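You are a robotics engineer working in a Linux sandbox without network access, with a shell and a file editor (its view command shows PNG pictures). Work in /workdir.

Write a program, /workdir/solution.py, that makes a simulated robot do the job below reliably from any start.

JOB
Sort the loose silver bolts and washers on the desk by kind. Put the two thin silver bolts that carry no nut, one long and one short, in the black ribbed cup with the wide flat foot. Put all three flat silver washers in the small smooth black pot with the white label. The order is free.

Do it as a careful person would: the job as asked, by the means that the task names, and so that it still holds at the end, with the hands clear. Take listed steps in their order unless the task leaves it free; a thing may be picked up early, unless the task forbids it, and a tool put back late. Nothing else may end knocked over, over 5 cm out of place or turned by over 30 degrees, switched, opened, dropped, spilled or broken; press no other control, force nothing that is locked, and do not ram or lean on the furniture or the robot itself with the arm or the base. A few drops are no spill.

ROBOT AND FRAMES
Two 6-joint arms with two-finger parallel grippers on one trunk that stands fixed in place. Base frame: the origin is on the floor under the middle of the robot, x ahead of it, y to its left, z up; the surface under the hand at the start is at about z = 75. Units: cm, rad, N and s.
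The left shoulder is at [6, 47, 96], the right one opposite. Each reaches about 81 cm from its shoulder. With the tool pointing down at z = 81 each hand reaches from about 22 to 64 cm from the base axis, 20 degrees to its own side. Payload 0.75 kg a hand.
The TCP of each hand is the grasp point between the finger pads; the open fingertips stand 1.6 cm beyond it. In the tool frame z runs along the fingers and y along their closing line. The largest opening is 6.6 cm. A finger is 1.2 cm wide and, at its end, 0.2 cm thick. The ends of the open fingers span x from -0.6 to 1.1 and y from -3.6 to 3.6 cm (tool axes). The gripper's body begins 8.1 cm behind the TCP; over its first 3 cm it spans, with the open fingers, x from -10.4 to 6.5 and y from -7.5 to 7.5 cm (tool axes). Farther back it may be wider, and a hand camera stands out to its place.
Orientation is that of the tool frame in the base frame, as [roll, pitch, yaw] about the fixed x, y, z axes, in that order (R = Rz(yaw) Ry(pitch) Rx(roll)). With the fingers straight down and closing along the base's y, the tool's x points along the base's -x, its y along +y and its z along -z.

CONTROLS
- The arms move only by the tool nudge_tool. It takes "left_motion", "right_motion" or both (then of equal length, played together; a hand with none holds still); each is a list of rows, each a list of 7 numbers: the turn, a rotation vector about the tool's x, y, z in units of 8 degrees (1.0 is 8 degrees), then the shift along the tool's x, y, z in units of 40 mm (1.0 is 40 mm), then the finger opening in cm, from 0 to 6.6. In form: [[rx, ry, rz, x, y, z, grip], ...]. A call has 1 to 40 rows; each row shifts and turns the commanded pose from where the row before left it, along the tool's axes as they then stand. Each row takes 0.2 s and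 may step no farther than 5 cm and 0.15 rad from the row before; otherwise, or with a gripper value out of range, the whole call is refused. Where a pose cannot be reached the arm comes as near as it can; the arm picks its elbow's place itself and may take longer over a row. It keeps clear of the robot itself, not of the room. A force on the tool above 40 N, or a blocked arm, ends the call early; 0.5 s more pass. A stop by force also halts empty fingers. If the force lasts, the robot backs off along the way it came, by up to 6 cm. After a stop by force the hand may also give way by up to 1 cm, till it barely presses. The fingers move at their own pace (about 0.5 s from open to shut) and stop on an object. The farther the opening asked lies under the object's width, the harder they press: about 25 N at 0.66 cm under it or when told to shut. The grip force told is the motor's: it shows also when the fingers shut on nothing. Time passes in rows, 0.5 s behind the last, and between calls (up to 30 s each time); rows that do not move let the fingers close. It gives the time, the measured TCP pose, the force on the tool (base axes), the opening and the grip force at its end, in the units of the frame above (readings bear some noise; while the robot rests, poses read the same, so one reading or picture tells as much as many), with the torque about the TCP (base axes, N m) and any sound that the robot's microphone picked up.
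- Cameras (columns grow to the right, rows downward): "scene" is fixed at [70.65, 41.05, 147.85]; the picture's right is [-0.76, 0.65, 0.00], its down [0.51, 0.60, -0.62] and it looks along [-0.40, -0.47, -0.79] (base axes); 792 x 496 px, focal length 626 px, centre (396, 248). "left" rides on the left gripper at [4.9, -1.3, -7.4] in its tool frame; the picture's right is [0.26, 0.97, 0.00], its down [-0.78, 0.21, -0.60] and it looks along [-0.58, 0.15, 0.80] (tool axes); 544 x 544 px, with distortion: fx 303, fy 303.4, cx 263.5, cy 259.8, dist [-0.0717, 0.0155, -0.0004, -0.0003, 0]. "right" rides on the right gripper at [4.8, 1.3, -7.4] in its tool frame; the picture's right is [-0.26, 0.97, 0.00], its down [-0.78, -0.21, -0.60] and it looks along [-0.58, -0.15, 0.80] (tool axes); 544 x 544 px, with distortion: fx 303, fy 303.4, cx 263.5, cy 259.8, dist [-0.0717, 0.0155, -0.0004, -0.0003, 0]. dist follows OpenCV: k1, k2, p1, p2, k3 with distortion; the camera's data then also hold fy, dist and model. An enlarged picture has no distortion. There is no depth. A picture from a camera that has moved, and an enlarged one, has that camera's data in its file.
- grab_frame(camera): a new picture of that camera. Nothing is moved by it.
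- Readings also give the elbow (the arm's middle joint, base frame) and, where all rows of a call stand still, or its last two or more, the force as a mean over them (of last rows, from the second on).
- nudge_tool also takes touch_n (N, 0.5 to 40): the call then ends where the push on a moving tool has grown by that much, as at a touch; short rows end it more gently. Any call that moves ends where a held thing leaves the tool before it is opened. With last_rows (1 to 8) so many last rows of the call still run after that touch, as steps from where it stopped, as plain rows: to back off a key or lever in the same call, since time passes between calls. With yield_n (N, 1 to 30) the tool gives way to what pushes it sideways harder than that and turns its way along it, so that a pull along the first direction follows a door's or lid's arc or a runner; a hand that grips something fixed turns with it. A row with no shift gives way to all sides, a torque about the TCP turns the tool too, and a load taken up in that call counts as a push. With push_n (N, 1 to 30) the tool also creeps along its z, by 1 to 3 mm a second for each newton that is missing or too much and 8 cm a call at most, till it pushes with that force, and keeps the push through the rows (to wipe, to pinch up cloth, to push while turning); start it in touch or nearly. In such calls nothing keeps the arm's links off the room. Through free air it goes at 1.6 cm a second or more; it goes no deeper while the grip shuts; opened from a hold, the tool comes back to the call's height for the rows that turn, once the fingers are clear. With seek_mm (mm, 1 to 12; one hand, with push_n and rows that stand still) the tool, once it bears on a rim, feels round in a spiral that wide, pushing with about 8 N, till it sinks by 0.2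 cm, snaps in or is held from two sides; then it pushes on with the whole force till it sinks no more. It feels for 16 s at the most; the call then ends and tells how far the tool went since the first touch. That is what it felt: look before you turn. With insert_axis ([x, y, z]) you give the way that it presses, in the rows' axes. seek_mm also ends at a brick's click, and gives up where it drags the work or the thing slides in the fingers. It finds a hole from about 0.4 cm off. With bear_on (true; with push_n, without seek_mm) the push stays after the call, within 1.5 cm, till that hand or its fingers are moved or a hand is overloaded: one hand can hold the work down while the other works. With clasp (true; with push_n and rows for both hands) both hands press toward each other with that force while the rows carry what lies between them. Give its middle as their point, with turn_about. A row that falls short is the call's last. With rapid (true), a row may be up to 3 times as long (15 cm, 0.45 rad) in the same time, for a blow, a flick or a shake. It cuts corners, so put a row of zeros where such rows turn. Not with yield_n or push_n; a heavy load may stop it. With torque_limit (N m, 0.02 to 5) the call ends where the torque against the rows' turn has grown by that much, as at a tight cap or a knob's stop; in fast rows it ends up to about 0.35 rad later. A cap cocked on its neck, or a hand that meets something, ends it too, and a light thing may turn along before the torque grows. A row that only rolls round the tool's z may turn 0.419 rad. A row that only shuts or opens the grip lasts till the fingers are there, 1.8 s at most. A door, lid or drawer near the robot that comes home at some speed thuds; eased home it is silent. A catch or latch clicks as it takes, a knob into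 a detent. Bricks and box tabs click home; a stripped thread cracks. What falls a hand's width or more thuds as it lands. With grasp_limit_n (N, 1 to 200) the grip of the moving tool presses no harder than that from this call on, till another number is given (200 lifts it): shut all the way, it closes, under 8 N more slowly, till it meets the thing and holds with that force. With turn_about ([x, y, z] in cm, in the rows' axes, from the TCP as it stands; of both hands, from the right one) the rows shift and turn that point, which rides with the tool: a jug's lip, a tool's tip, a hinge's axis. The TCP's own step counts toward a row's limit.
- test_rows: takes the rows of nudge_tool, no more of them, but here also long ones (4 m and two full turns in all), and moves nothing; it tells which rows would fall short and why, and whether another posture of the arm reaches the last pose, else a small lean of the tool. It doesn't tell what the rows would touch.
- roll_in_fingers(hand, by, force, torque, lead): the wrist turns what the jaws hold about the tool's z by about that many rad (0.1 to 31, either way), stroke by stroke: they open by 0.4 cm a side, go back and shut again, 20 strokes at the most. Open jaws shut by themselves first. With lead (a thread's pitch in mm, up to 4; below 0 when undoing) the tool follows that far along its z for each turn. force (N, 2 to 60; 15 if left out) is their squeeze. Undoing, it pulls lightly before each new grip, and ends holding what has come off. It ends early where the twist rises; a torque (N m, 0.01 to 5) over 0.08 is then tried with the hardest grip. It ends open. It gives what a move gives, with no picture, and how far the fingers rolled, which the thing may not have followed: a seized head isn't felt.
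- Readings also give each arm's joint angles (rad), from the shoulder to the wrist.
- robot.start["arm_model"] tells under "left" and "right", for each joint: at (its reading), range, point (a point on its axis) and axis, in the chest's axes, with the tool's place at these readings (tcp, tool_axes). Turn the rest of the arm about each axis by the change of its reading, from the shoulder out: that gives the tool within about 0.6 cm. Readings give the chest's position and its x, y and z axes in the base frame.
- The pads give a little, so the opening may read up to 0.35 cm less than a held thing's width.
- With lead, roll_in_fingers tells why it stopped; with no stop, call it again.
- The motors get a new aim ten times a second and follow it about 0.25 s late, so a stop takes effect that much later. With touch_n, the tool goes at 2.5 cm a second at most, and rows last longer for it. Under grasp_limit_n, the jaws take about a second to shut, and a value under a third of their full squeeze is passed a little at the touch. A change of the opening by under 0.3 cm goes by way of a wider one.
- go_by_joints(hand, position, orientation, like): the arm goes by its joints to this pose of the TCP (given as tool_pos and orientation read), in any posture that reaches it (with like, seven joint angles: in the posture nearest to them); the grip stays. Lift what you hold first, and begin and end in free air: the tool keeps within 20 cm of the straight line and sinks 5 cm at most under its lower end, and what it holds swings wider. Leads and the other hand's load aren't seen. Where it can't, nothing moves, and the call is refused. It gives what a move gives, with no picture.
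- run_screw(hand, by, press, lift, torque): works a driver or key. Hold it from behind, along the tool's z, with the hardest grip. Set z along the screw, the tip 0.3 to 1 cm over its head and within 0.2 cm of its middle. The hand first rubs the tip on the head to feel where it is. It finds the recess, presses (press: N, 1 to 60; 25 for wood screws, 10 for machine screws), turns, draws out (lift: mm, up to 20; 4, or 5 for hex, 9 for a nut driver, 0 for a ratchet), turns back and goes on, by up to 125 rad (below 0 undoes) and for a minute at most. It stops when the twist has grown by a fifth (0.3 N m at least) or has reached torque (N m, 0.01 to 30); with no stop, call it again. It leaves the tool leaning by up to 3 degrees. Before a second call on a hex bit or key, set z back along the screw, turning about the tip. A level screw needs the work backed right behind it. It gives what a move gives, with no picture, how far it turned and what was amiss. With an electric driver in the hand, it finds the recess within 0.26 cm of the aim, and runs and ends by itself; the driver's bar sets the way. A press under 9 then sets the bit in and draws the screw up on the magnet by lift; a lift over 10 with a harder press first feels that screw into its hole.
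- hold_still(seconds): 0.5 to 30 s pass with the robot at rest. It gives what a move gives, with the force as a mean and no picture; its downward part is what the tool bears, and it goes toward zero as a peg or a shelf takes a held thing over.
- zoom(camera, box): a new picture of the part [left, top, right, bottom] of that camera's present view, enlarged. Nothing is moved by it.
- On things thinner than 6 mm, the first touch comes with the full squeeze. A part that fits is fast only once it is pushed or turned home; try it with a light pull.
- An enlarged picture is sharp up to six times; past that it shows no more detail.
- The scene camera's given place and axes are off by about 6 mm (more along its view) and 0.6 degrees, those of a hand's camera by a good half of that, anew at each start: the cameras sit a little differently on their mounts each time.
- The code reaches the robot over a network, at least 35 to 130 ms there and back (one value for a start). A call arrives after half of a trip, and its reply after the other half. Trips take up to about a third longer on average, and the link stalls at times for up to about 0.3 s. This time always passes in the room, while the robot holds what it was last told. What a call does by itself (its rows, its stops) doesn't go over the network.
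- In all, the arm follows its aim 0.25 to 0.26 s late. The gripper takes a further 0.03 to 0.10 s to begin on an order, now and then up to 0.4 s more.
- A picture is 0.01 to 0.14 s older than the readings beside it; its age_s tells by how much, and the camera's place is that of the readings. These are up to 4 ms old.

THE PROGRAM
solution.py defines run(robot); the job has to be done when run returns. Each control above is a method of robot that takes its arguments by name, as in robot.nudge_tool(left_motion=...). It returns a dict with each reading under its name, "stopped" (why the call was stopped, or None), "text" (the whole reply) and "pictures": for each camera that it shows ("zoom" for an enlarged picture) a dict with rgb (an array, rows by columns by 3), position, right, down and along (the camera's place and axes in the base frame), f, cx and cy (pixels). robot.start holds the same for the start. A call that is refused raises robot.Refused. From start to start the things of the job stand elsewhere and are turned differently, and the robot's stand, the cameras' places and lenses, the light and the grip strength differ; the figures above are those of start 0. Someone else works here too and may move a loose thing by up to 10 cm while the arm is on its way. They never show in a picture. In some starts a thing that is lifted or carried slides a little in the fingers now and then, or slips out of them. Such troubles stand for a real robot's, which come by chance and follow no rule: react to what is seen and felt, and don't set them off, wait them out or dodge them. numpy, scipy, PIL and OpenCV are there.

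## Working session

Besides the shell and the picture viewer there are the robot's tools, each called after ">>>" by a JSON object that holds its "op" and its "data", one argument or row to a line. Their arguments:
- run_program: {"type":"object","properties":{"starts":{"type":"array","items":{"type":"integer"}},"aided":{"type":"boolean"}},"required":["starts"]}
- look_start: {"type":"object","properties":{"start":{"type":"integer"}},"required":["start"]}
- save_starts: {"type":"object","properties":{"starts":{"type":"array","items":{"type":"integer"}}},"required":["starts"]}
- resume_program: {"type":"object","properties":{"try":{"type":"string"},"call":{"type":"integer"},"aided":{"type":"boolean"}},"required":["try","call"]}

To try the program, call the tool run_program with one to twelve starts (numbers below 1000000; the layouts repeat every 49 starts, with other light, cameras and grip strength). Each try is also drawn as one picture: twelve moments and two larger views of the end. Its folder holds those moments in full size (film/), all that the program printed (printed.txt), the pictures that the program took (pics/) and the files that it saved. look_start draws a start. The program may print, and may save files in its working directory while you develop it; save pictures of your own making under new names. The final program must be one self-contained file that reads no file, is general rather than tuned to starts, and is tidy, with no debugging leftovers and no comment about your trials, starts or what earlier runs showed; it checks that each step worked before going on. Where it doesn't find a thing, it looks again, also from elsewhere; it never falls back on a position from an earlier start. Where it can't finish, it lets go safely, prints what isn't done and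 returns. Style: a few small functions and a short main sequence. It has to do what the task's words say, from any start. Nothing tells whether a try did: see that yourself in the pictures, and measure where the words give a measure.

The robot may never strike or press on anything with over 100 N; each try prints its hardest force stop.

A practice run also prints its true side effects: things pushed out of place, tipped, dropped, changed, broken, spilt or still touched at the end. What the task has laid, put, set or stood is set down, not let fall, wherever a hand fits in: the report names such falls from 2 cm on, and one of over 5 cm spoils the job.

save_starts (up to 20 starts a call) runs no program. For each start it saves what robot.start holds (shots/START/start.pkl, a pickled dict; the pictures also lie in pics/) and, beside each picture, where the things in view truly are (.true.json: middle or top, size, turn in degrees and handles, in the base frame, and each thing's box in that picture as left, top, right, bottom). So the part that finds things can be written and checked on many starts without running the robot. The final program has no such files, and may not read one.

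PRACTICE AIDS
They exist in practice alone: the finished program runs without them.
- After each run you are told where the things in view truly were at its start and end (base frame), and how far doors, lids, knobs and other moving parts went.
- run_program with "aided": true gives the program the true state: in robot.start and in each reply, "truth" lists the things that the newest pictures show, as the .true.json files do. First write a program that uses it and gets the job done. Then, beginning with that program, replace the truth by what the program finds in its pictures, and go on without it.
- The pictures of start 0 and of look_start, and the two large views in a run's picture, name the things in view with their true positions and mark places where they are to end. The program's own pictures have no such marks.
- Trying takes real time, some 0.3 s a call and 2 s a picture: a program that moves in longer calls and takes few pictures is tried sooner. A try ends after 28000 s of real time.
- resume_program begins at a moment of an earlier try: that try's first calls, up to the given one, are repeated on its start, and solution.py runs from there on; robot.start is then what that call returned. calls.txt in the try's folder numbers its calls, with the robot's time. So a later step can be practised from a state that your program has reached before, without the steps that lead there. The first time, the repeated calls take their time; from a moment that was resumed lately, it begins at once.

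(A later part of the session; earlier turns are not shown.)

View /workdir/dev/a.png

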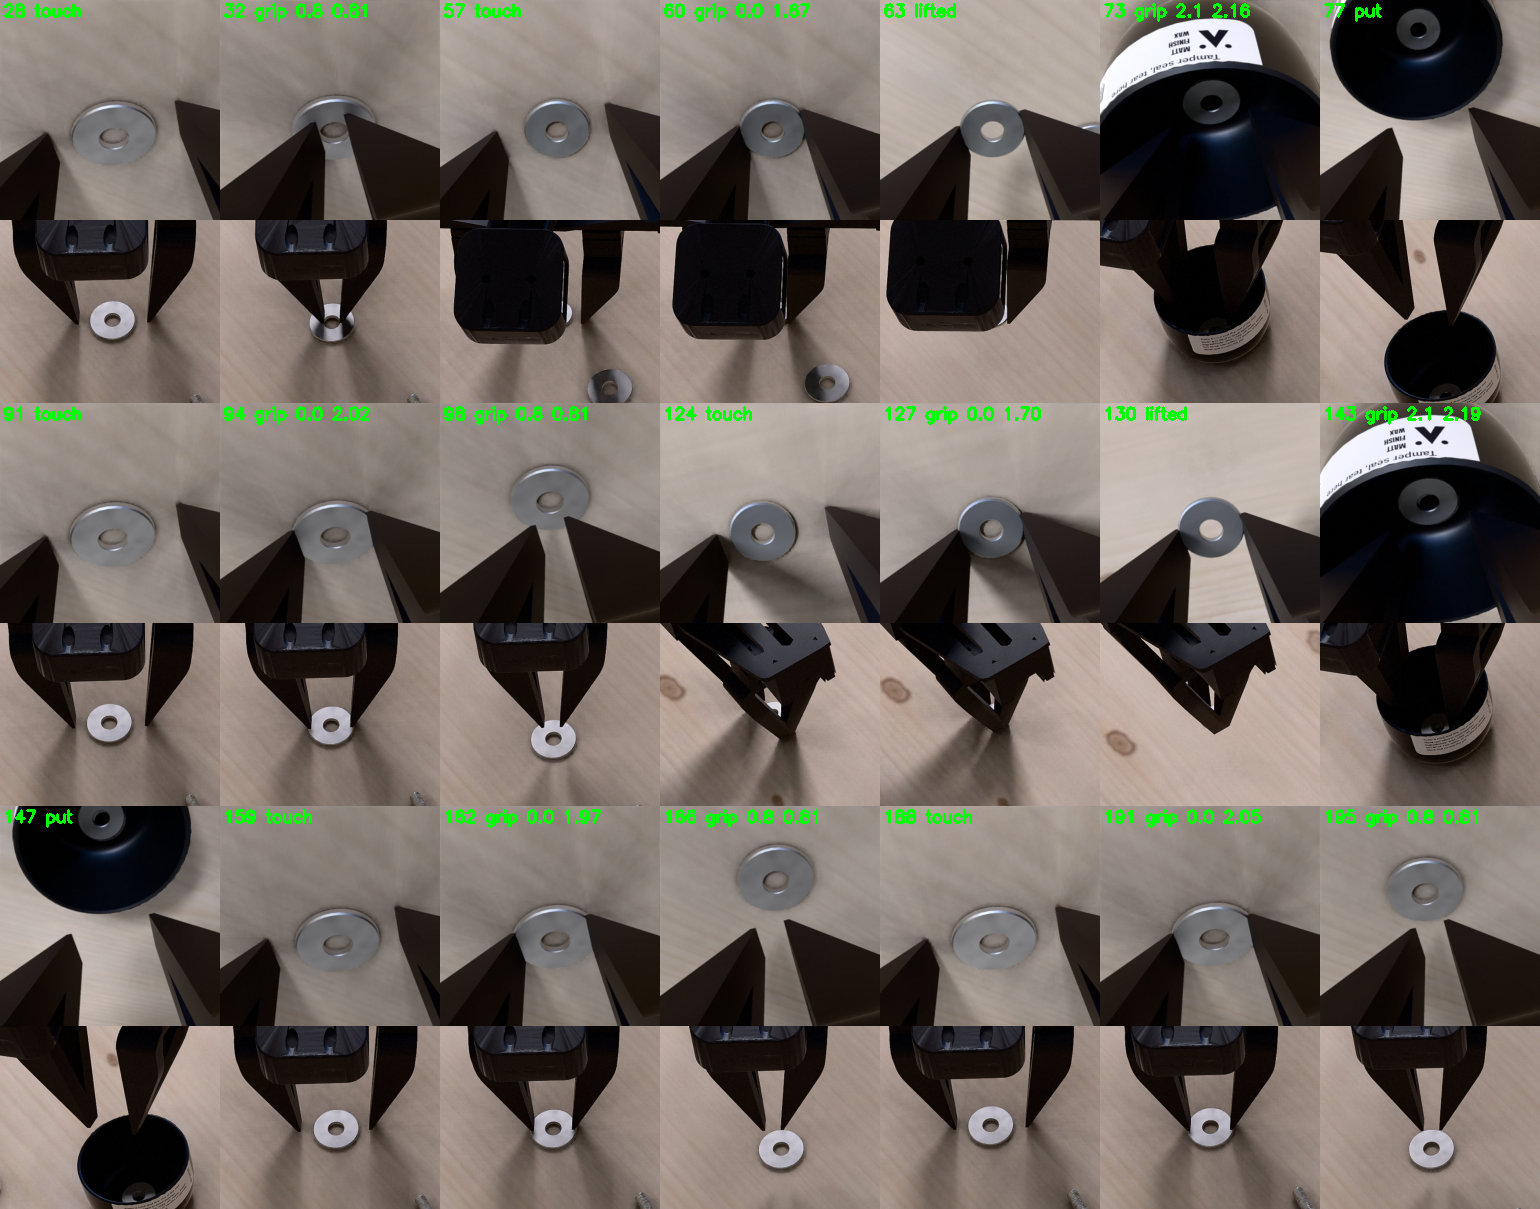

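```bash
cd /workdir; f=runs/007_start0/dbg.txt; sed -n '/^  16 /,/^  34 /p' $f | cut -c1-170;sed -n '/^  8[0-9] /,/^STOP/p' $f | cut -c1-170 | head -16; sed -n '/^  6[0-9] /,/^PUT/p' $f | cut -c1-170; grep -B8 "fell short" $f | cut -c1-170
```

```text
  16 r goal [44.    0.64 82.5 ] lean 14 err [ 0.02 -0.07  0.09] [-0.1  0.1 -0.3] lag v-4 ^11 v-6 ^6 ^-1 v-8 F [-19.0, -22.2, 0.3] w 3.59
 LOOK 17 right q 0.82 A 332 0.81 0.82 bias [ 1.2   3.19 -0.49] [-0.87 -1.08  0.41] tip [43.16 -0.51 83.  ]
 SIGHT large washer [44.21  0.84 75.  ] 0 0.79 moved [-0.02 -0.08  0.  ]
  18 r goal [43.97  0.54 77.14] lean 16 err [-0.14  0.11 -0.  ] [-0.1  0.1 -0. ] lag ^1 ^9 ^7 v-2 v-9 ^-1 F [-3.2, -6.1, 3.7] w 3.59
 LOOK 19 right q 0.77 A 172 0.77 bias [ 0.92  3.04 -1.1 ] [-0.76 -1.14  0.29] tip [43.93  0.59 77.02]
 SIGHT large washer [44.17  0.9  75.  ] 0 0.79 moved [-0.04  0.06  0.  ]
  20 r goal [43.93  0.6  75.84] lean 16 err [0.18 0.01 0.11] [ 0.2 -0.1 -0.4] lag v-3 ^9 ^9 ^5 v-7 v-8 F [0.6, 0.8, 4.4] w 3.59
  21 r goal [43.93  0.6  75.84] lean 16 err [ 0.12 -0.07 -0.16] [ 0.1 -0.1 -0.3] lag v-1 ^7 ^6 ^6 v-2 v-11 F [4.1, 7.2, 4.1] w 3.59
  22 r goal [43.93  0.6  75.84] lean 16 err [-0.18 -0.2  -0.32] [-0.3  0.6  0.2] lag v0 v-30 ^2 ^-2 ^1 v0 F [6.7, 9.4, -6.1] w 3.59
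  23 r goal [43.93  0.6  75.84] lean 16 err [0.21 0.05 0.27] [ 0.1 -0.1 -0.2] lag v0 v-29 v0 v-2 v-10 ^0 F [-2.6, -2.7, -6.3] w 3.59
  24 r goal [43.93  0.6  75.84] lean 16 err [ 0.1   0.01 -0.1 ] [ 0.3 -0.2 -0.1] lag v1 v-30 ^0 v-1 v2 ^-2 F [18.8, 23.6, -7.6] w 3.59
  25 r goal [43.93  0.6  75.24] lean 16 err [0.08 0.09 0.4 ] [ 0.3 -0.4 -0.1] lag v0 ^16 v-8 v3 v3 ^-6 F [-3.6, -6.9, 5.1] w 3.59
  26 r goal [43.93  0.6  75.09] lean 16 err [0.07 0.08 0.35] [ 0.2 -0.4 -0.1] lag v0 ^15 v-7 ^4 v2 v-7 F [-5.5, -7.9, 6.1] w 3.59
  27 r goal [43.93  0.6  74.94] lean 16 err [0.08 0.04 0.44] [ 0.1 -0.4 -0. ] lag v0 ^16 v-7 ^6 v0 v-7 F [-9.5, -14.6, 7.3] w 3.56
STOP 30 stopped in row 4 (right hand): the held thing left the tool; the commanded pose is now the measured one
PRINT Looking again: the right arm stopped in row 4 (right hand): the held thing left the tool; the commanded pose is now the measured one
 GRIP 31 0.8 w 0.81 f 0.1 tip [43.9   0.9  75.57]
  34 r goal [43.9  0.9 82.5] lean 16 err [-0.1  -0.11 -0.19] [-0.1 -0.  -0.1] lag v0 v-26 v-16 ^3 ^10 v-8 F [-2.0, 0.0, -9.8] w 0.81
  81 r goal [43.98  0.77 77.14] lean 17 err [ 0.05 -0.12 -0.14] [-0.5 -0.1  0.1] lag ^3 ^13 ^2 ^4 v-5 ^0 F [-9.0, -11.1, 4.8] w 3.65
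 LOOK 82 right q 0.77 A 173 0.77 bias [ 0.98  3.1  -1.21] [-0.78 -1.06  0.36] tip [44.01  0.75 77.09]
 SIGHT large washer [44.19  1.1  75.  ] 0 0.77 moved [-0.02  0.03  0.  ]
  83 r goal [43.95  0.8  75.84] lean 17 err [0.07 0.22 0.4 ] [ 0.5 -0.5 -0.2] lag v-2 ^21 ^0 ^6 v2 v-11 F [3.4, 4.4, 4.3] w 3.65
  84 r goal [43.95  0.8  75.84] lean 17 err [-0.02 -0.21 -0.19] [-0.3  0.1  0.3] lag v0 ^18 ^-3 ^5 ^10 v-2 F [-6.1, -6.7, 4.9] w 3.65
  85 r goal [43.95  0.8  75.84] lean 17 err [ 0.03 -0.18 -0.15] [-0.3  0.4 -0.4] lag v2 ^15 v-8 ^2 ^2 ^-2 F [-15.5, -20.5, 4.7] w 3.65
  86 r goal [43.95  0.8  75.84] lean 17 err [ 0.31 -0.12 -0.07] [-0.3 -0.6  0.2] lag ^5 v-27 ^1 v1 v2 v-4 F [4.7, 6.3, -7.7] w 3.65
  87 r goal [43.95  0.8  75.84] lean 17 err [0.04 0.1  0.03] [ 0.2 -0.1  0. ] lag ^4 v-28 ^4 ^1 v3 v-3 F [7.7, 9.8, -8.3] w 3.65
  88 r goal [43.95  0.8  75.24] lean 17 err [-0.12  0.1   0.27] [ 0.3 -0.2  0. ] lag ^2 ^25 ^-7 ^1 v10 v-5 F [-4.6, -7.6, 5.8] w 3.65
  89 r goal [43.95  0.8  75.09] lean 17 err [-0.08  0.15  0.27] [ 0.3 -0.1 -0.2] lag v0 ^22 v-13 ^1 ^7 v-9 F [-17.7, -22.2, 6.9] w 3.65
  90 r goal [43.95  0.8  74.94] lean 17 err [-0.03  0.21  0.49] [ 0.3 -0.1 -0.2] lag v0 ^22 v-4 ^1 ^-1 v-8 F [-9.4, -11.1, 8.5] w 3.65
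 GRIP 93 0 w 2.02 f 10.0 tip [44.33  1.09 75.59]
STOP 96 stopped in row 5 (right hand): the held thing left the tool; the commanded pose is now the measured one
  62 r goal [43.38 -4.65 79.3 ] lean 4 err [0.2  0.18 0.18] [ 0.6 -0.6 -0.2] lag ^2 v-24 v-12 v4 ^19 v-8 F [9.5, 11.8, -7.3] w 1.67
PICKED small washer [43.46 -4.57 75.  ] 0 0.84
  65 r goal [48.98 -5.86 79.43] lean 11 err [-0.07  0.04  0.11] [-0.2  0.1  0.2] lag v-1 ^16 v-5 ^0 v-5 v-3 F [-18.8, -18.6, 3.4] w 1.67
  66 r goal [54.38 -7.25 79.38] lean 18 err [-0.04  0.15  0.08] [ 0.3  0.1 -0.1] lag v-2 ^16 v-4 ^-5 v-4 ^-2 F [-19.7, -16.0, 3.4] w 1.67
 LOOK 67 right q 0.83 A 167 0.83 0.82 bias [ 1.48  2.91 -1.03] [-0.9  -1.19  0.13] tip [54.44 -7.36 79.14]
 SIGHT pot [53.86 -8.08 75.  ] 0 0.72 moved [-0.05 -0.45  0.  ]
  68 r goal [54.33 -7.7  79.08] lean 18 err [ 0.02  0.11 -0.19] [ 0.8  0.  -0.1] lag v0 v-25 ^-7 v-8 v12 ^1 F [25.6, 21.6, -5.7] w 1.67
  69 r goal [54.33 -7.7  79.08] lean 18 err [-0.28 -0.23 -0.33] [-0.4  0.7 -0.1] lag ^3 v-25 v-13 v-7 ^9 ^-1 F [-3.2, -3.2, -8.0] w 1.67
  70 r goal [54.33 -7.7  79.08] lean 18 err [-0.11 -0.09 -0.02] [-0.1  0.3 -0.2] lag ^3 v-23 v-13 v-8 v2 ^-2 F [-4.5, -3.6, -6.9] w 1.67
  71 r goal [54.33 -7.7  77.08] lean 18 err [0.03 0.07 0.21] [0.2 0.  0.1] lag ^3 ^18 ^0 v-12 v0 ^3 F [-2.6, -3.0, 5.5] w 1.67
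 GRIP 72 2.15 w 2.16 f 0.0 tip [54.28 -7.73 77.02]
  75 r goal [53.96 -8.   78.51] lean 18 err [-0.14  0.12 -0.34] [-0.4  0.3  0.4] lag ^0 v-34 ^8 ^-2 ^3 v0 F [23.3, 20.0, -7.3] w 2.16
  76 r goal [53.82 -7.88 82.5 ] lean 17 err [-0.14 -0.01 -0.45] [-0.2  0.2  0.3] lag ^2 v-27 v-20 ^-4 ^18 v0 F [-1.4, -1.5, -9.0] w 2.16
PUT pot [53.91 -7.64 75.  ] 0 0.78
  420 l goal [45.83  3.57 74.72] lean 8 err [0.2  0.05 0.51] [ 0.1 -0.2 -0.8] lag ^6 ^-7 ^33 ^12 v-28 ^14 F [-12.2, 15.8, 15.2] w 3.54
 GRIP 423 0 w 2.27 f 12.1 tip [45.79  2.96 75.29]
  426 l goal [45.83  3.57 79.3 ] lean 8 err [ 0.02  0.05 -0.88] [ 0.4  0.2 -0.4] lag v-1 v-71 v22 v4 ^-9 ^5 F [6.0, -6.0, -9.2] w 2.27
  427 l goal [45.83  3.57 79.3 ] lean 8 err [-0.06  0.21 -0.85] [ 0.8  0.5 -0.2] lag v0 v-70 ^35 v7 ^-16 ^6 F [11.0, -13.1, -6.7] w 2.27
  428 l goal [45.83  3.57 79.3 ] lean 8 err [-0.07  0.19 -0.93] [0.7 0.5 0.4] lag v0 v-70 ^32 ^13 v-19 ^-2 F [19.1, -20.3, -4.5] w 2.27
  429 l goal [45.83  3.57 79.3 ] lean 8 err [-0.11  0.17 -0.98] [0.6 0.6 0.5] lag v0 v-70 ^30 ^13 v-17 v-6 F [-2.0, 2.9, -6.5] w 2.27
  430 l goal [45.83  3.57 79.3 ] lean 8 err [-0.12  0.05 -0.85] [ 0.3  0.5 -0. ] lag v0 v-68 ^30 ^8 v-14 v-1 F [8.5, -9.9, -6.8] w 2.27
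  431 l goal [45.83  3.57 79.3 ] lean 8 err [-0.08  0.23 -0.93] [ 0.7  0.4 -0.1] lag v0 v-68 ^28 v10 ^-13 ^0 F [20.4, -20.8, -5.0] w 2.27
PRINT Looking again: the left hand fell short
  432 l goal [45.75  3.8  79.3 ] lean 7 err [ 0.05 -0.05 -0.64] [-0. -0. -0.] lag v0 v-64 v14 v8 ^-1 ^0 F [0.6, 0.4, -7.3] w 2.27
  433 l goal [41.4   1.88 78.98] lean 2 err [ 0.26 -0.36  0.29] [-0.7 -0.5  0.1] lag ^4 ^-24 v26 ^8 ^-8 ^-1 F [-10.1, 13.7, 2.8] w 2.27
  434 l goal [41.4   1.88 78.98] lean 2 err [-0.22  0.15 -0.93] [ 0.7  0.6 -0.2] lag ^3 ^-31 ^30 ^8 ^-12 ^2 F [3.4, -3.7, 3.4] w 2.27
  435 l goal [41.4   1.88 78.98] lean 2 err [-0.16  0.06 -0.79] [ 0.6  0.5 -0. ] lag ^2 v-70 ^35 ^7 v-19 ^1 F [8.6, -10.3, -4.9] w 2.27
  436 l goal [41.4   1.88 78.98] lean 2 err [-0.1   0.03 -0.87] [ 0.4  0.3 -0.1] lag ^1 v-70 ^32 ^8 v-15 ^1 F [18.7, -22.1, -5.7] w 2.27
  437 l goal [41.4   1.88 78.98] lean 2 err [-0.35  0.31 -1.03] [ 1.1  0.9 -0.1] lag ^0 v-70 ^27 ^7 ^-18 ^2 F [-0.5, 0.0, -7.7] w 2.27
  438 l goal [41.4   1.88 78.98] lean 2 err [-0.28  0.26 -0.91] [ 0.9  0.7 -0.1] lag ^0 v-68 ^27 ^7 v-21 ^2 F [-2.0, 2.8, -6.7] w 2.27
PRINT Looking again: the left hand fell short
```

```bash
cd /workdir; ls; cat build.sh; wc -l src/*.py; cat src/p1.py
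```

```text
build.sh
dev
pics
runs
shots
solution.py
src
start0
#!/bin/bash
cd /workdir
cat src/p1.py src/p2.py src/p3.py src/p4.py > dev/sol.py
if [ "$1" = final ]; then cp dev/sol.py solution.py; else cat dev/sol.py src/dbg.py > solution.py; fi
[ "$1" = spy ] && echo "SPY = True" >> solution.py
python3 -c "import solution" && wc -l solution.py
   53 src/dbg.py
  289 src/p1.py
  151 src/p2.py
  170 src/p3.py
  304 src/p4.py
  967 total
"""Sort the two loose bolts into the ribbed cup and the three washers into the pot.

The scene camera maps the desk's wood grain and finds the things by their outlines.
The arm's readings are too rough for parts this small, so each hand matches its own
picture to that map to learn where its fingertips truly are. Lengths are in cm.
"""
from collections import Counter, namedtuple
from functools import cached_property
from itertools import product

import cv2
import numpy as np
from scipy.ndimage import map_coordinates
from scipy.optimize import minimize
from scipy.spatial.transform import Rotation

DESK = 75.0
WORK_AREA = np.array([[18.0, -42.0], [74.0, 42.0]])
MAP_AREA = np.array([[14.0, -56.0], [90.0, 56.0]])
MAP_CELL = 0.05
ROUNDS = 12
SPREAD = np.array([0.05, 0.05, 0.05, 1.0, 1.0, 0.7])  # usual error of a read pose: turn, then shift

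Thing = namedtuple("Thing", "kind place yaw score", defaults=(0.0, 0.0))


# ---------------------------------------------------------------- geometry

def turn(vector):
    return Rotation.from_rotvec(vector).as_matrix()


def frame(axes, origin):
    return np.block([[axes, np.reshape(origin, (3, 1))], [np.zeros(3), 1.0]])


def offset(pose, change):
    """The pose turned in place by change[:3] and shifted by change[3:], in base axes."""
    return frame(turn(change[:3]) @ pose[:3, :3], pose[:3, 3] + change[3:])


def between(start, end):
    """The change for which offset(start, change) is end."""
    spin = Rotation.from_matrix(end[:3, :3] @ start[:3, :3].T).as_rotvec()
    return np.r_[spin, end[:3, 3] - start[:3, 3]]


def transform(pose, points):
    return points @ pose[:3, :3].T + pose[:3, 3]


def apart(one, other):
    """Distance as seen from above."""
    return np.linalg.norm((one - other)[..., :2], axis=-1)


# ---------------------------------------------------------------- shapes

def turned(*profile, sides=40):
    """Corners of a convex body of revolution, from (radius, height) pairs."""
    angles = np.arange(sides) * 2 * np.pi / sides
    return np.array([[r * np.cos(a), r * np.sin(a), z] for r, z in profile for a in angles])


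# pieces: convex bodies; hole: an inner outline; weights: of outline, greyness, detail and
# darkness within the outline, then of the last three around it; sure: the least score.
Kind = namedtuple("Kind", "pieces hole weights sure")


def washer(radius, bore, height):
    return Kind([turned((radius, 0), (radius, height))], turned((bore, height)),
                (0.8, 0.2, 0, 0, -0.2, -0.2, -0.5), 0.45)


def bolt(length):
    lying = frame(turn([0, 0.2 / length, 0])[:, [1, 2, 0]], [0.2 - length / 2, 0, 0.5])
    head, shank = turned((0.575, -0.4), (0.575, 0), sides=6), turned((0.29, 0), (0.29, length), sides=16)
    return Kind([transform(lying, head), transform(lying, shank)], None,
                (0.6, 0.35, 0.3, -0.4, -0.35, -0.3, -0.3), 0.45)


def nutted_bolt(nut, shank, height):
    return Kind([turned((nut, 0), (nut, 0.47 * height)), turned((shank, 0), (shank, height - 0.1))], None,
                (0.6, 0.3, 0.35, 0, -0.2, -0.2, -0.3), 0.45)


def vessel(*pieces):
    return Kind(pieces, None, (0.7, 0, 0, 0.3, 0, 0, -0.3), 0.6)


def finger(side, length):
    """Corners of a finger's last stretch, from the middle of its tip's gripping edge."""
    return np.array([[x, side * y, -s] for s in (0, length)
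                     for x in (-0.49 - 0.4 * s, 0.49 + 0.21 * s) for y in (0.09 * s, 0.13 + 0.465 * s)])


KINDS = {
    "small washer": washer(0.9, 0.32, 0.16),
    "large washer": washer(1.2, 0.42, 0.2),
    "short bolt": bolt(2.0),
    "long bolt": bolt(3.0),
    "thin post": nutted_bolt(0.7, 0.39, 3.5),
    "thick post": nutted_bolt(0.92, 0.49, 4.1),
    "pot": vessel(turned((1.9, 0), (2.4, 0.4), (2.6, 1.2), (2.75, 3.5))),
    "cup": vessel(turned((3.55, 0), (3.55, 0.3)), turned((2.95, 0.3), (2.9, 2.4))),
}
VESSELS = ("pot", "cup")
SMALL = [kind for kind in KINDS if kind not in VESSELS]


def extent(kind):
    """The radius and the height of a thing of this kind."""
    corners = np.vstack(KINDS[kind].pieces)
    return apart(corners, 0).max(), corners[:, 2].max()


# ---------------------------------------------------------------- pictures

def blur(image, sigma):
    return cv2.GaussianBlur(image.astype(np.float32), (0, 0), sigma)


def grow(mask, radius):
    size = 2 * int(round(radius)) + 1
    return cv2.dilate(mask.astype(np.uint8), cv2.getStructuringElement(cv2.MORPH_ELLIPSE, (size, size))) > 0


def local_mean(image, mask, size):
    """The mean of the masked pixels around each pixel."""
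    weight = mask.astype(np.float32)
    box = lambda a: cv2.blur(cv2.blur(a, (size, size)), (size, size))
    return (box(image * weight) + 1e-3 * np.median(image[mask])) / (box(weight) + 1e-3)


class View:
    """A picture with its camera's pose."""

    def __init__(self, picture, pose=None):
        self.picture, self.rgb = picture, picture["rgb"].astype(np.float32)
        axes = Rotation.from_matrix(np.c_[picture["right"], picture["down"], picture["along"]]).as_matrix()
        self.pose = frame(axes, picture["position"]) if pose is None else pose
        self.focal = np.array([picture["f"], picture.get("fy", picture["f"])])
        self.centre = np.array([picture["cx"], picture["cy"]]) - 0.5
        self.size = np.array(self.rgb.shape[1::-1])

    @property
    def eye(self):
        return self.pose[:3, 3]

    def _bulge(self, xy):
        k1, k2 = self.picture.get("dist", (0, 0))[:2]
        r2 = np.minimum((xy ** 2).sum(-1, keepdims=True), 4)
        return 1 + k1 * r2 + k2 * r2 ** 2

    def pixels(self, points):
        seen = (points - self.eye) @ self.pose[:3, :3]
        xy = seen[..., :2] / np.maximum(seen[..., 2:], 0.05)
        return self.centre + self.focal * xy * self._bulge(xy)

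    def rays(self, pixels):
        xy = bent = (pixels - self.centre) / self.focal
        for _ in range(5):
            xy = bent / self._bulge(xy)
        return xy @ self.pose[:3, :2].T + self.pose[:3, 2]

    def on_desk(self, rays):
        return self.eye + rays * (DESK - self.eye[2]) / np.minimum(rays[..., 2:], -1e-3)

    def shows(self, pixels, margin=0):
        return ((pixels >= -margin) & (pixels <= self.size - 1 + margin)).all(-1)

    def hide(self, pieces, margin):
        """Leave out what these convex bodies cover."""
        outlines = [self.pixels(piece).clip(-2 * self.size, 3 * self.size) for piece in pieces]
        self.cues[grow(silhouette(outlines, self.size) > 0, margin)] = 0

    @cached_property
    def cues(self):
        """Per pixel: edge direction (two channels), greyness against the wood, detail, darkness."""
        log = np.log(self.rgb + 20)
        light = log.mean(-1)
        detail = np.sqrt(blur((blur(light, 0.7) - blur(light, 1.5)) ** 2, 1))
        bright = light >= np.percentile(light, 90) - 0.7
        noise = np.median(detail[bright]) + 3e-4
        wood = bright & (detail < 2 * noise)
        du, dv = (cv2.Sobel(blur(log, 1), cv2.CV_32F, *order, scale=1 / 8) for order in ((1, 0), (0, 1)))
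        power = (du ** 2 + dv ** 2).mean(-1)
        power += 6 * np.median(power[wood]) + 0.007 ** 2
        blue = blur(log[..., 2] - log[..., 0], 1)
        dark = np.clip((local_mean(light, wood, 71) - light - 0.7) / 0.4, 0, 1)
        grey = np.clip((blue - local_mean(blue, wood, 71) - 0.015) / 0.06, 0, 1) * (1 - dark)
        cues = np.dstack([(du ** 2 - dv ** 2).mean(-1) / power, (2 * du * dv).mean(-1) / power,
                          grey, np.clip((detail / noise - 2) / 4, 0, 1), dark])
        return cues.astype(np.float32)


def crop(image, corner, size):
    """The part of the image from corner (column, row) on, with zeros beyond its border."""
    return cv2.warpAffine(image, np.c_[np.eye(2), -np.asarray(corner, float)], tuple(map(int, size)),
                          flags=cv2.INTER_NEAREST)


def silhouette(pieces, size):
    """A smooth mask of convex pieces given in pixels."""
    mask = np.zeros(4 * size[::-1], np.uint8)
    for piece in pieces:
        cv2.fillConvexPoly(mask, cv2.convexHull(np.rint(4 * piece + 1.5).astype(np.int32)), 255)
    return cv2.resize(mask, None, fx=0.25, fy=0.25, interpolation=cv2.INTER_AREA) / 255


def stencil(view, kind, pose):
    """What the cues should look like for this kind at this pose, and the corner where it applies."""
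    pieces = [view.pixels(transform(pose, piece)).clip(-view.size / 2, 1.5 * view.size) for piece in kind.pieces]
    scale = min(view.focal[0] / np.linalg.norm(pose[:3, 3] - view.eye), 60)
    gap, band = 2 + 0.1 * scale, 3 + 0.45 * scale
    corner = np.floor(np.vstack(pieces).min(0) - band).astype(int)
    size = np.ceil(np.vstack(pieces).max(0) + band).astype(int) + 1 - corner
    body = silhouette([piece - corner for piece in pieces], size)
    away = cv2.distanceTransform((body < 0.5).astype(np.uint8), cv2.DIST_L2, 3)
    spread = np.linalg.norm(np.indices(body.shape).T - size / 2, axis=-1).T
    around = ((away > gap) & (away < band)) * spread ** 4  # beyond its ends counts most
    if kind.hole is not None:
        body -= silhouette([view.pixels(transform(pose, kind.hole)) - corner], size)
    dv, du = np.gradient(blur(body, 0.6))
    slope = np.hypot(du, dv) + 1e-9
    outline = [kind.weights[0] * part / slope / slope.sum() for part in (du ** 2 - dv ** 2, 2 * du * dv)]
    areas = [inner * body / (body.sum() + 1e-9) + outer * around / (around.sum() + 1e-9)
             for inner, outer in zip(kind.weights[1:4], kind.weights[4:])]
    return np.dstack(outline + areas).astype(np.float32), corner


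def slide(view, kind, pose, reach):
    """Scores of the kind's stencil at all shifts up to reach pixels; the middle one is no shift."""
    pattern, corner = stencil(view, kind, pose)
    cues = crop(view.cues, corner - reach, np.array(pattern.shape[1::-1]) + 2 * reach)
    return sum(cv2.matchTemplate(cues[..., i], pattern[..., i], cv2.TM_CCORR)
               for i in range(pattern.shape[2]) if pattern[..., i].any())


def match(view, kind, pose, reach):
    """The best score within reach pixels of the pose, and the ray to the origin's place there."""
    _, score, _, peak = cv2.minMaxLoc(slide(view, kind, pose, reach))
    return score, view.rays(view.pixels(pose[:3, 3]) + peak - reach)


def refit(view, thing, reach, swing=0.26):
    """The thing fitted to the picture within reach of its place and swing of its yaw."""
    for step in (0.26, 0.08, 0.025):
        pixels = int(reach * view.focal[0] / np.linalg.norm(thing.place - view.eye)) + 2
        yaws = thing.yaw + np.arange(-swing, swing + 1e-6, step) if "bolt" in thing.kind else [0.0]
        fits = [(*match(view, KINDS[thing.kind], frame(turn([0, 0, yaw]), thing.place), pixels), yaw) for yaw in yaws]
        score, ray, yaw = max(fits, key=lambda fit: fit[0])
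        thing, reach, swing = Thing(thing.kind, view.on_desk(ray), yaw, score), min(reach, 0.6), 0.62 * step
    return thing


def within(area, points, margin=0.0):
    return ((points[..., :2] >= area[0] - margin) & (points[..., :2] <= area[1] + margin)).all(-1)


def evidence(thing):
    """A fit counts for more the more of the picture it explains."""
    return (thing.score - 0.35) * np.linalg.norm(np.ptp(np.vstack(KINDS[thing.kind].pieces), axis=0))


def best(things):
    return max(things, key=evidence)


def find_vessel(view, kind):
    """The best fit of the vessel anywhere in the picture."""
    places = np.array([[x, y, DESK] for x, y in product(*(np.arange(*span, 7) + 3.5 for span in WORK_AREA.T))])
    return best(refit(view, Thing(kind, place), 5) for place in places[view.shows(view.pixels(places), 40)])


def find_small(view):
    """The small things that lie by themselves in the picture."""
    tried = []
    for level in (0.3, 0.9):
        blobs = grow(blur(view.cues[..., 3], 1.5) > level, 1).astype(np.uint8)
        for blob in cv2.connectedComponentsWithStats(blobs)[2][1:]:
            corner, size = blob[:2], blob[2:4]
            place = view.on_desk(view.rays(corner + size / 2))
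            length = size.max() * np.linalg.norm(place - view.eye) / view.focal[0]
            whole = view.shows(np.array([corner - 1, corner + size])).all()
            fresh = all(np.linalg.norm(place - other) > 0.7 for other in tried)
            if 1.0 < length < 6.5 and whole and fresh and within(WORK_AREA, place):
                tried.append(place)
                yield best(refit(view, Thing(kind, place), 0.3 + length / 3, np.pi) for kind in SMALL)
```

```bash
cd /workdir; cat src/p2.py src/p3.py
```

```text
# ---------------------------------------------------------------- where a hand truly is

def fingers(opening, length):
    """The corners of both fingers, from the point between their tips."""
    return [finger(side, length) + [0, side * opening / 2, 0] for side in (-1, 1)]


class HandView(View):
    """A hand camera's picture; tip is the pose of the point between the fingertips."""

    def __init__(self, picture, tip, mount, opening):
        super().__init__(picture, mount)
        self.hide(fingers(opening, 5), 4)
        self.mount = mount
        self.put(tip)

    def put(self, tip):
        self.tip, self.pose = tip, tip @ self.mount

    def effect(self, points):
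        """How many map cells each desk point shifts by for each unit of SPREAD, and of the map's skew."""
        rays, away = points - self.eye, points - self.tip[:3, 3]
        moves = [np.cross(change[:3], away) + change[3:] for change in np.diag(SPREAD)]
        shifts = [(move - rays * move[:, 2:] / rays[:, 2:])[:, :2] for move in moves]
        return np.stack(shifts + [0.01 * away[:, 1::-1], [0, 0.01] * away[:, :2]], -1) / MAP_CELL


def measure_mount(picture, mount, opening):
    """The camera's true pose on the hand, from the fingertips in its picture; None if unclear."""
    tips = [np.array([0, side * opening / 2, 0]) for side in (-1, 1)]
    shapes = [Kind([finger(side, 2.5)], None, (0.7, 0, 0, 0.3, 0, 0, 0), 0.5) for side in (-1, 1)]
    view = View(picture, mount)
    for reach in (80, 8):
        scores, rays = zip(*(match(view, shape, frame(np.eye(3), tip), reach) for shape, tip in zip(shapes, tips)))
        across = [np.eye(3) - np.outer(ray, ray) / (ray @ ray) for ray in rays]
        view.pose = frame(mount[:3, :3], np.linalg.solve(sum(across), across[0] @ tips[0] + across[1] @ tips[1]))
    miss = np.linalg.norm(across[0] @ (tips[0] - view.eye))
    return view.pose if min(scores) > shapes[0].sure and miss < 0.1 else None


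def wood_grain(view):
    """The grain in a view, laid out in map cells: first cell, desk points, grain, valid cells."""
    far = np.sqrt(view.focal[0] * max(view.eye[2] - DESK, 1) / 7)
    border = view.on_desk(view.rays(np.array(list(product((0, 0.5, 1), repeat=2))) * view.size))[:, :2]
    border = border.clip(view.eye[:2] - far, view.eye[:2] + far).clip(*MAP_AREA)
    first, last = ((np.array([border.min(0), border.max(0)]) - MAP_AREA[0]) / MAP_CELL).astype(int)
    cells = np.moveaxis(np.mgrid[first[0]:last[0] + 1, first[1]:last[1] + 1], 0, -1)
    points = np.insert(MAP_AREA[0] + cells * MAP_CELL, 2, DESK, axis=-1)
    pixels = view.pixels(points).astype(np.float32)
    log = np.log(view.rgb + 5) @ np.float32([0.2, 0.3, 0.5])
    light = cv2.remap(log, pixels, None, cv2.INTER_LINEAR, borderMode=cv2.BORDER_REPLICATE)
    seen = view.shows(pixels) & (np.linalg.norm(points - view.eye, axis=-1) < far)
    edges = np.abs(blur(light, 1) - blur(light, 2.5)) > 0.025
    valid = ~grow(~seen | edges | (light < np.percentile(log, 90) - 0.9), 6)
    grain = (cv2.GaussianBlur(light, (0, 0), sigmaX=2.0, sigmaY=1.1) - blur(light, 4)) * valid
    strength = np.sqrt(blur(grain ** 2, 10) / (blur(valid, 10) + 1e-3) + 0.002 ** 2)
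    return first, points, grain / strength, valid


class DeskMap:
    """The desk's wood grain as seen from straight above."""

    def __init__(self):
        shape = (np.ptp(MAP_AREA, axis=0) / MAP_CELL).astype(int) + 2
        self.grain, self.known = np.zeros(shape, np.float32), np.zeros(shape, np.uint8)

    def add(self, view):
        first, _, grain, valid = wood_grain(view)
        window = tuple(slice(start, start + size) for start, size in zip(first, grain.shape))
        new = valid & (self.known[window] == 0)
        self.grain[window][new], self.known[window][new] = grain[new], 1

    def bare(self, place):
        """The share of the desk round the place that has shown as bare wood."""
        return crop(self.known, ((place[:2] - 3 - MAP_AREA[0]) / MAP_CELL)[::-1], [6 / MAP_CELL] * 2).mean()

    def locate(self, view):
        """Move a hand's view to where its grain agrees with the map; False if it does nowhere."""
        guess, fits = view.tip, []
        view.rounds = []
        for yaw in (0, -0.07, 0.07):
            view.put(offset(guess, np.array([0, 0, yaw, 0, 0, 0])))
            for _ in range(3):
                change, quality = self._align(view)
                view.rounds.append(round(quality, 2))
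                view.put(offset(view.tip, change[:6] * SPREAD))
                fits.append((quality, view.tip))
                if quality < 0.25 or np.abs(change[:6]).max() < 0.3:
                    break
            quality, tip = max(fits, key=lambda fit: fit[0])
            if quality > 0.6:
                break
        view.quality = quality
        view.put(tip if quality > 0.45 else guess)
        return quality > 0.45

    def _align(self, view):
        first, points, grain, valid = wood_grain(view)
        valid &= crop(self.known, first[::-1], grain.shape[::-1]) > 0
        view.area = valid.sum() * MAP_CELL ** 2
        if valid.sum() * MAP_CELL ** 2 < 40:
            return np.zeros(8), 0.0
        change = self._vote(view, first, points[::2, ::2], grain[::2, ::2], valid[::2, ::2])
        stride = valid.sum() // 9000
        return self._polish(view, change, points[valid][::stride], grain[valid][::stride])

    def _vote(self, view, first, points, grain, valid, size=32, reach=36):
        """Slide patches of the view over the map; the change of pose that suits most of them."""
        corners = [(i, j) for i, j in product(*(range(0, extent - size, 24) for extent in grain.shape))
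                   if valid[i:i + size, j:j + size].mean() > 0.4]
        if len(corners) < 5:
            return np.zeros(8)
        under = crop(self.grain, first[::-1] - 2 * reach, 2 * np.add(grain.shape[::-1], 2 * reach))[::2, ::2]
        wide = size + 2 * reach
        scores = np.array([cv2.matchTemplate(under[i:i + wide, j:j + wide], grain[i:i + size, j:j + size],
                                             cv2.TM_CCORR) for i, j in corners]) / size ** 2
        peaks = np.array([np.unravel_index(score.argmax(), score.shape) for score in scores]) - reach
        effect = view.effect(points[tuple(np.transpose(corners) + size // 2)]) / 2

        def votes(changes):
            i, j = (np.rint(changes @ effect.transpose(1, 2, 0)).astype(int) + reach).clip(0, 2 * reach)
            return scores[np.arange(len(corners)), i, j].mean(1) - 0.001 * (changes ** 2).sum(1)

        trusted = effect * [[1.7], [0.05]]  # a peak is sharp across the grain and vague along it
        random, odds = np.random.default_rng(0), np.maximum(scores.max((1, 2)), 1e-3) ** 3
        drawn = random.choice(len(corners), (3000, 5), p=odds / odds.sum())
        changes = np.linalg.solve(np.einsum("nki,nkj->nij", trusted, effect)[drawn].sum(1) + np.eye(8),
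                                  np.einsum("nki,nk->ni", trusted, peaks)[drawn].sum(1)[..., None])[..., 0]
        changes[0] = 0
        for _ in range(25):
            best = changes[np.argsort(-votes(changes))[:150]]
            one, two, three = random.choice(best, (3, 450))
            changes = np.vstack([best, one + 0.5 * (two - three)])
        return changes[0]

    def _polish(self, view, change, points, grain):
        """The change of pose refined on all of the grain, and how well that then correlates."""
        cells, effect = (points[:, :2] - MAP_AREA[0]) / MAP_CELL, view.effect(points)

        def mapped(change, aside=0.0):
            return map_coordinates(self.grain, (cells + effect @ change + aside).T, order=1, output=float)

        def cost(change):
            ahead, behind = (np.array([mapped(change, way * unit) * grain for unit in np.eye(2)]) for way in (0.5, -0.5))
            slope = np.einsum("kn,nki->i", ahead - behind, effect) / len(grain)
            return 3e-4 * change @ change - (ahead + behind).mean() / 2, 6e-4 * change - slope

        change = minimize(cost, change, jac=True, method="L-BFGS-B", options={"maxfun": 50, "maxls": 5}).x
        return change, np.corrcoef(mapped(change), grain)[0, 1]


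# ---------------------------------------------------------------- arms

TIP = frame(np.eye(3), [0.36, 0, 1.6])  # the point between the fingertips, from the TCP
DOWN = np.diag([-1.0, 1.0, -1.0])
HAND_LENGTH, WRIST_REACH = 21.6, 56.2
TRAVEL, CARRY = 7.5, 4.3  # fingertip heights over the desk: empty, and with a part
# How far friction and weight keep each joint from its command: turning down, turning up.
USUAL_LAG = np.array([[-0.005, -0.028, 0, -0.010, -0.004, -0.005, -0.003],
                      [0.005, 0.011, 0, 0.003, 0.004, 0.005, 0.003]])


class Trouble(Exception):
    """A step did not work."""


class Unseen(Trouble):
    """A part was not at its place."""


def shifted(pose, shift):
    return offset(pose, np.r_[0, 0, 0, shift])


def at_height(pose, height):
    return shifted(pose, [0, 0, DESK + height - pose[2, 3]])


class Chain:
    """An arm's geometry."""

    def __init__(self, start, side):
        model = start["arm_model"][side]
        self.axes, self.points, self.zero = (np.array(model[key]) for key in ("axis", "point", "at"))
        self.chest = frame(np.transpose(start["chest axes"]), start["chest position"])
        self.end = frame(Rotation.from_matrix(np.transpose(model["tool_axes"])).as_matrix(), model["tcp"]) @ TIP
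        self.shoulder = transform(self.chest, self.points[1])

    def pose(self, joints):
        """The fingertips' pose at these joint angles, and how it changes with each of them."""
        pose, lines = self.chest, []
        for axis, point, angle in zip(self.axes, self.points, joints - self.zero):
            lines.append((pose[:3, :3] @ axis, transform(pose, point)))
            spin = turn(angle * axis)
            pose = pose @ frame(spin, point - spin @ point)
        pose = pose @ self.end
        return pose, np.transpose([np.r_[axis, np.cross(axis, pose[:3, 3] - point)] for axis, point in lines])

    def solve(self, goal, joints):
        """The joint angles for a goal near the pose of the given ones."""
        for _ in range(3):
            pose, slopes = self.pose(joints)
            joints = joints + np.linalg.lstsq(slopes, between(pose, goal), rcond=None)[0].clip(-0.2, 0.2)
        return joints


class Arm:
    """One arm. Poses are those of the point between the fingertips."""

    def __init__(self, robot, side, desk):
        self.robot, self.side, self.desk = robot, side, desk
        self.chain = Chain(robot.start, side)
        self.outward = np.sign(self.chain.shoulder[1])
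        self._read(robot.start)
        self.command, self.opening = self.joints, self.width
        self.lag, self.lead, self.ways = USUAL_LAG.copy(), np.zeros(7), np.zeros(7, int)
        self.bias = np.zeros(6)  # from the read pose to the true one
        self.mount = np.linalg.inv(self.reading) @ View(robot.start["pictures"][side]).pose
        self.load = None  # the part held, and the pose in which it was gripped

    @property
    def tip(self):
        return offset(self.reading, self.bias)

    def _read(self, reply):
        self.joints, self.width = np.array(reply[f"{self.side}_joint angles"]), reply[f"{self.side}_grip_width"]
        self.reading = self.chain.pose(self.joints)[0]

    def _play(self, commands):
        tools = [self.chain.pose(joints)[0] @ np.linalg.inv(TIP) for joints in [self.command] + commands]
        steps = [between(np.eye(4), np.linalg.inv(before) @ after) for before, after in zip(tools, tools[1:])]
        rows = [np.r_[np.degrees(step[:3]) / 8, step[3:] / 4, self.opening].tolist() for step in steps]
        reply = self.robot.nudge_tool(**{f"{self.side}_motion": rows}, grasp_limit_n=12)
        self._read(reply)
        self.command = commands[-1]
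        if reply["stopped"]:
            self.command, self.lead = self.joints, np.zeros(7)
            raise Trouble(f"the {self.side} arm {reply['stopped']}")

    def move(self, goal):
        """Ease straight to the goal, leading each joint by its lag."""
        change = between(self.reading, offset(goal, -self.bias))
        count = int(max(20 * np.linalg.norm(change[:3]), 0.7 * np.linalg.norm(change[3:]))) + 3
        shares = np.r_[0, 1e-5, 2e-5, np.sin(np.linspace(0, np.pi / 2, count)[1:]) ** 2]
        joints, commands = self.joints, []
        for share, gain in zip(shares[1:], np.diff(shares)):
            before, joints = joints, self.chain.solve(offset(self.reading, share * change), joints)
            self.ways = np.where(np.abs(joints - before) > 0.002 * gain, joints > before, self.ways)
            self.lead = np.choose(self.ways, self.lag).clip(self.lead - 0.015, self.lead + 0.015)
            commands.append(joints + self.lead)
        for first in range(0, len(commands), 40):
            self._play(commands[first:first + 40])

    def settle(self, goal, tolerance):
        """Move to the goal until it is met, learning the joints' lag from each miss."""
        for _ in range(6):
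            self.move(goal)
            self.lag[self.ways, range(7)] = 0.3 * self.lead + 0.7 * (self.command - self.joints)
            self.lag = self.lag.clip(USUAL_LAG - 0.025, USUAL_LAG + 0.025)
            miss = np.linalg.norm(between(self.tip, goal)[3:])
            if miss < tolerance:
                return
        if miss > tolerance + 0.4:
            raise Trouble(f"the {self.side} hand fell short")

    def touch_down(self, goal):
        """Sink at the goal until the desk holds the fingertips back."""
        for depth in np.arange(-0.1, 1.3, 0.15):
            self.move(shifted(goal, [0, 0, -depth]))
            if depth > 0.1 and self.tip[2, 3] > goal[2, 3] - depth + 0.35:
                return
        raise Trouble(f"the {self.side} hand did not feel the desk")

    def grip(self, opening):
        self.opening = opening
        self._play([self.command] * 6)

    def bearing(self, place):
        return np.arctan2(*(place - self.chain.shoulder)[1::-1])

    def posture(self, place, twist=0.0):
        """The most upright pose at the place that the arm reaches, twisted about the fingers."""
        for lean in np.arange(0, 1.2, 0.01):
            pose = frame(turn([0, 0, self.bearing(place)]) @ turn([0, -lean, 0]) @ turn([0, 0, twist]) @ DOWN, place)
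            wrist = transform(offset(pose, -self.bias), np.array([0, 0, -HAND_LENGTH]))
            if np.linalg.norm(wrist - self.chain.shoulder) < WRIST_REACH:
                break
        return pose

    def calibrate(self):
        """Learn how the camera sits on the hand, with the fingertips seen against the desk."""
        self.opening = 4.0
        for x, y in ((38, 15), (38, 25), (46, 20), (32, 15)):
            self.move(self.posture(np.array([x, y * self.outward, DESK + 18])))
            picture = self.robot.zoom(camera=self.side, box=[126, 70, 398, 342])["pictures"]["zoom"]
            mount = measure_mount(picture, self.mount, self.width)
            if mount is not None:
                self.mount = mount
                return

    def look(self):
        """A picture from the hand. Where it fits the desk's map, it also corrects the hand's pose."""
        picture = self.robot.grab_frame(camera=self.side)["pictures"][self.side]
        view = HandView(picture, self.tip, self.mount, self.width)
        if self.desk.locate(view):
            self.bias = between(self.reading, view.tip)
            self.desk.add(view)
        return view

    def rise(self):
        if self.tip[2, 3] < DESK + TRAVEL - 1:
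            self.move(at_height(self.tip, TRAVEL))

    def park(self):
        """Take the hand out of the scene camera's sight of the desk."""
        goal = frame(turn([0, 0, -0.5 * self.outward]) @ DOWN, [17, 20 * self.outward, 102])
        self.rise()
        if np.linalg.norm(between(self.reading, goal)[3:]) > 5:
            self.move(offset(goal, self.bias))
```

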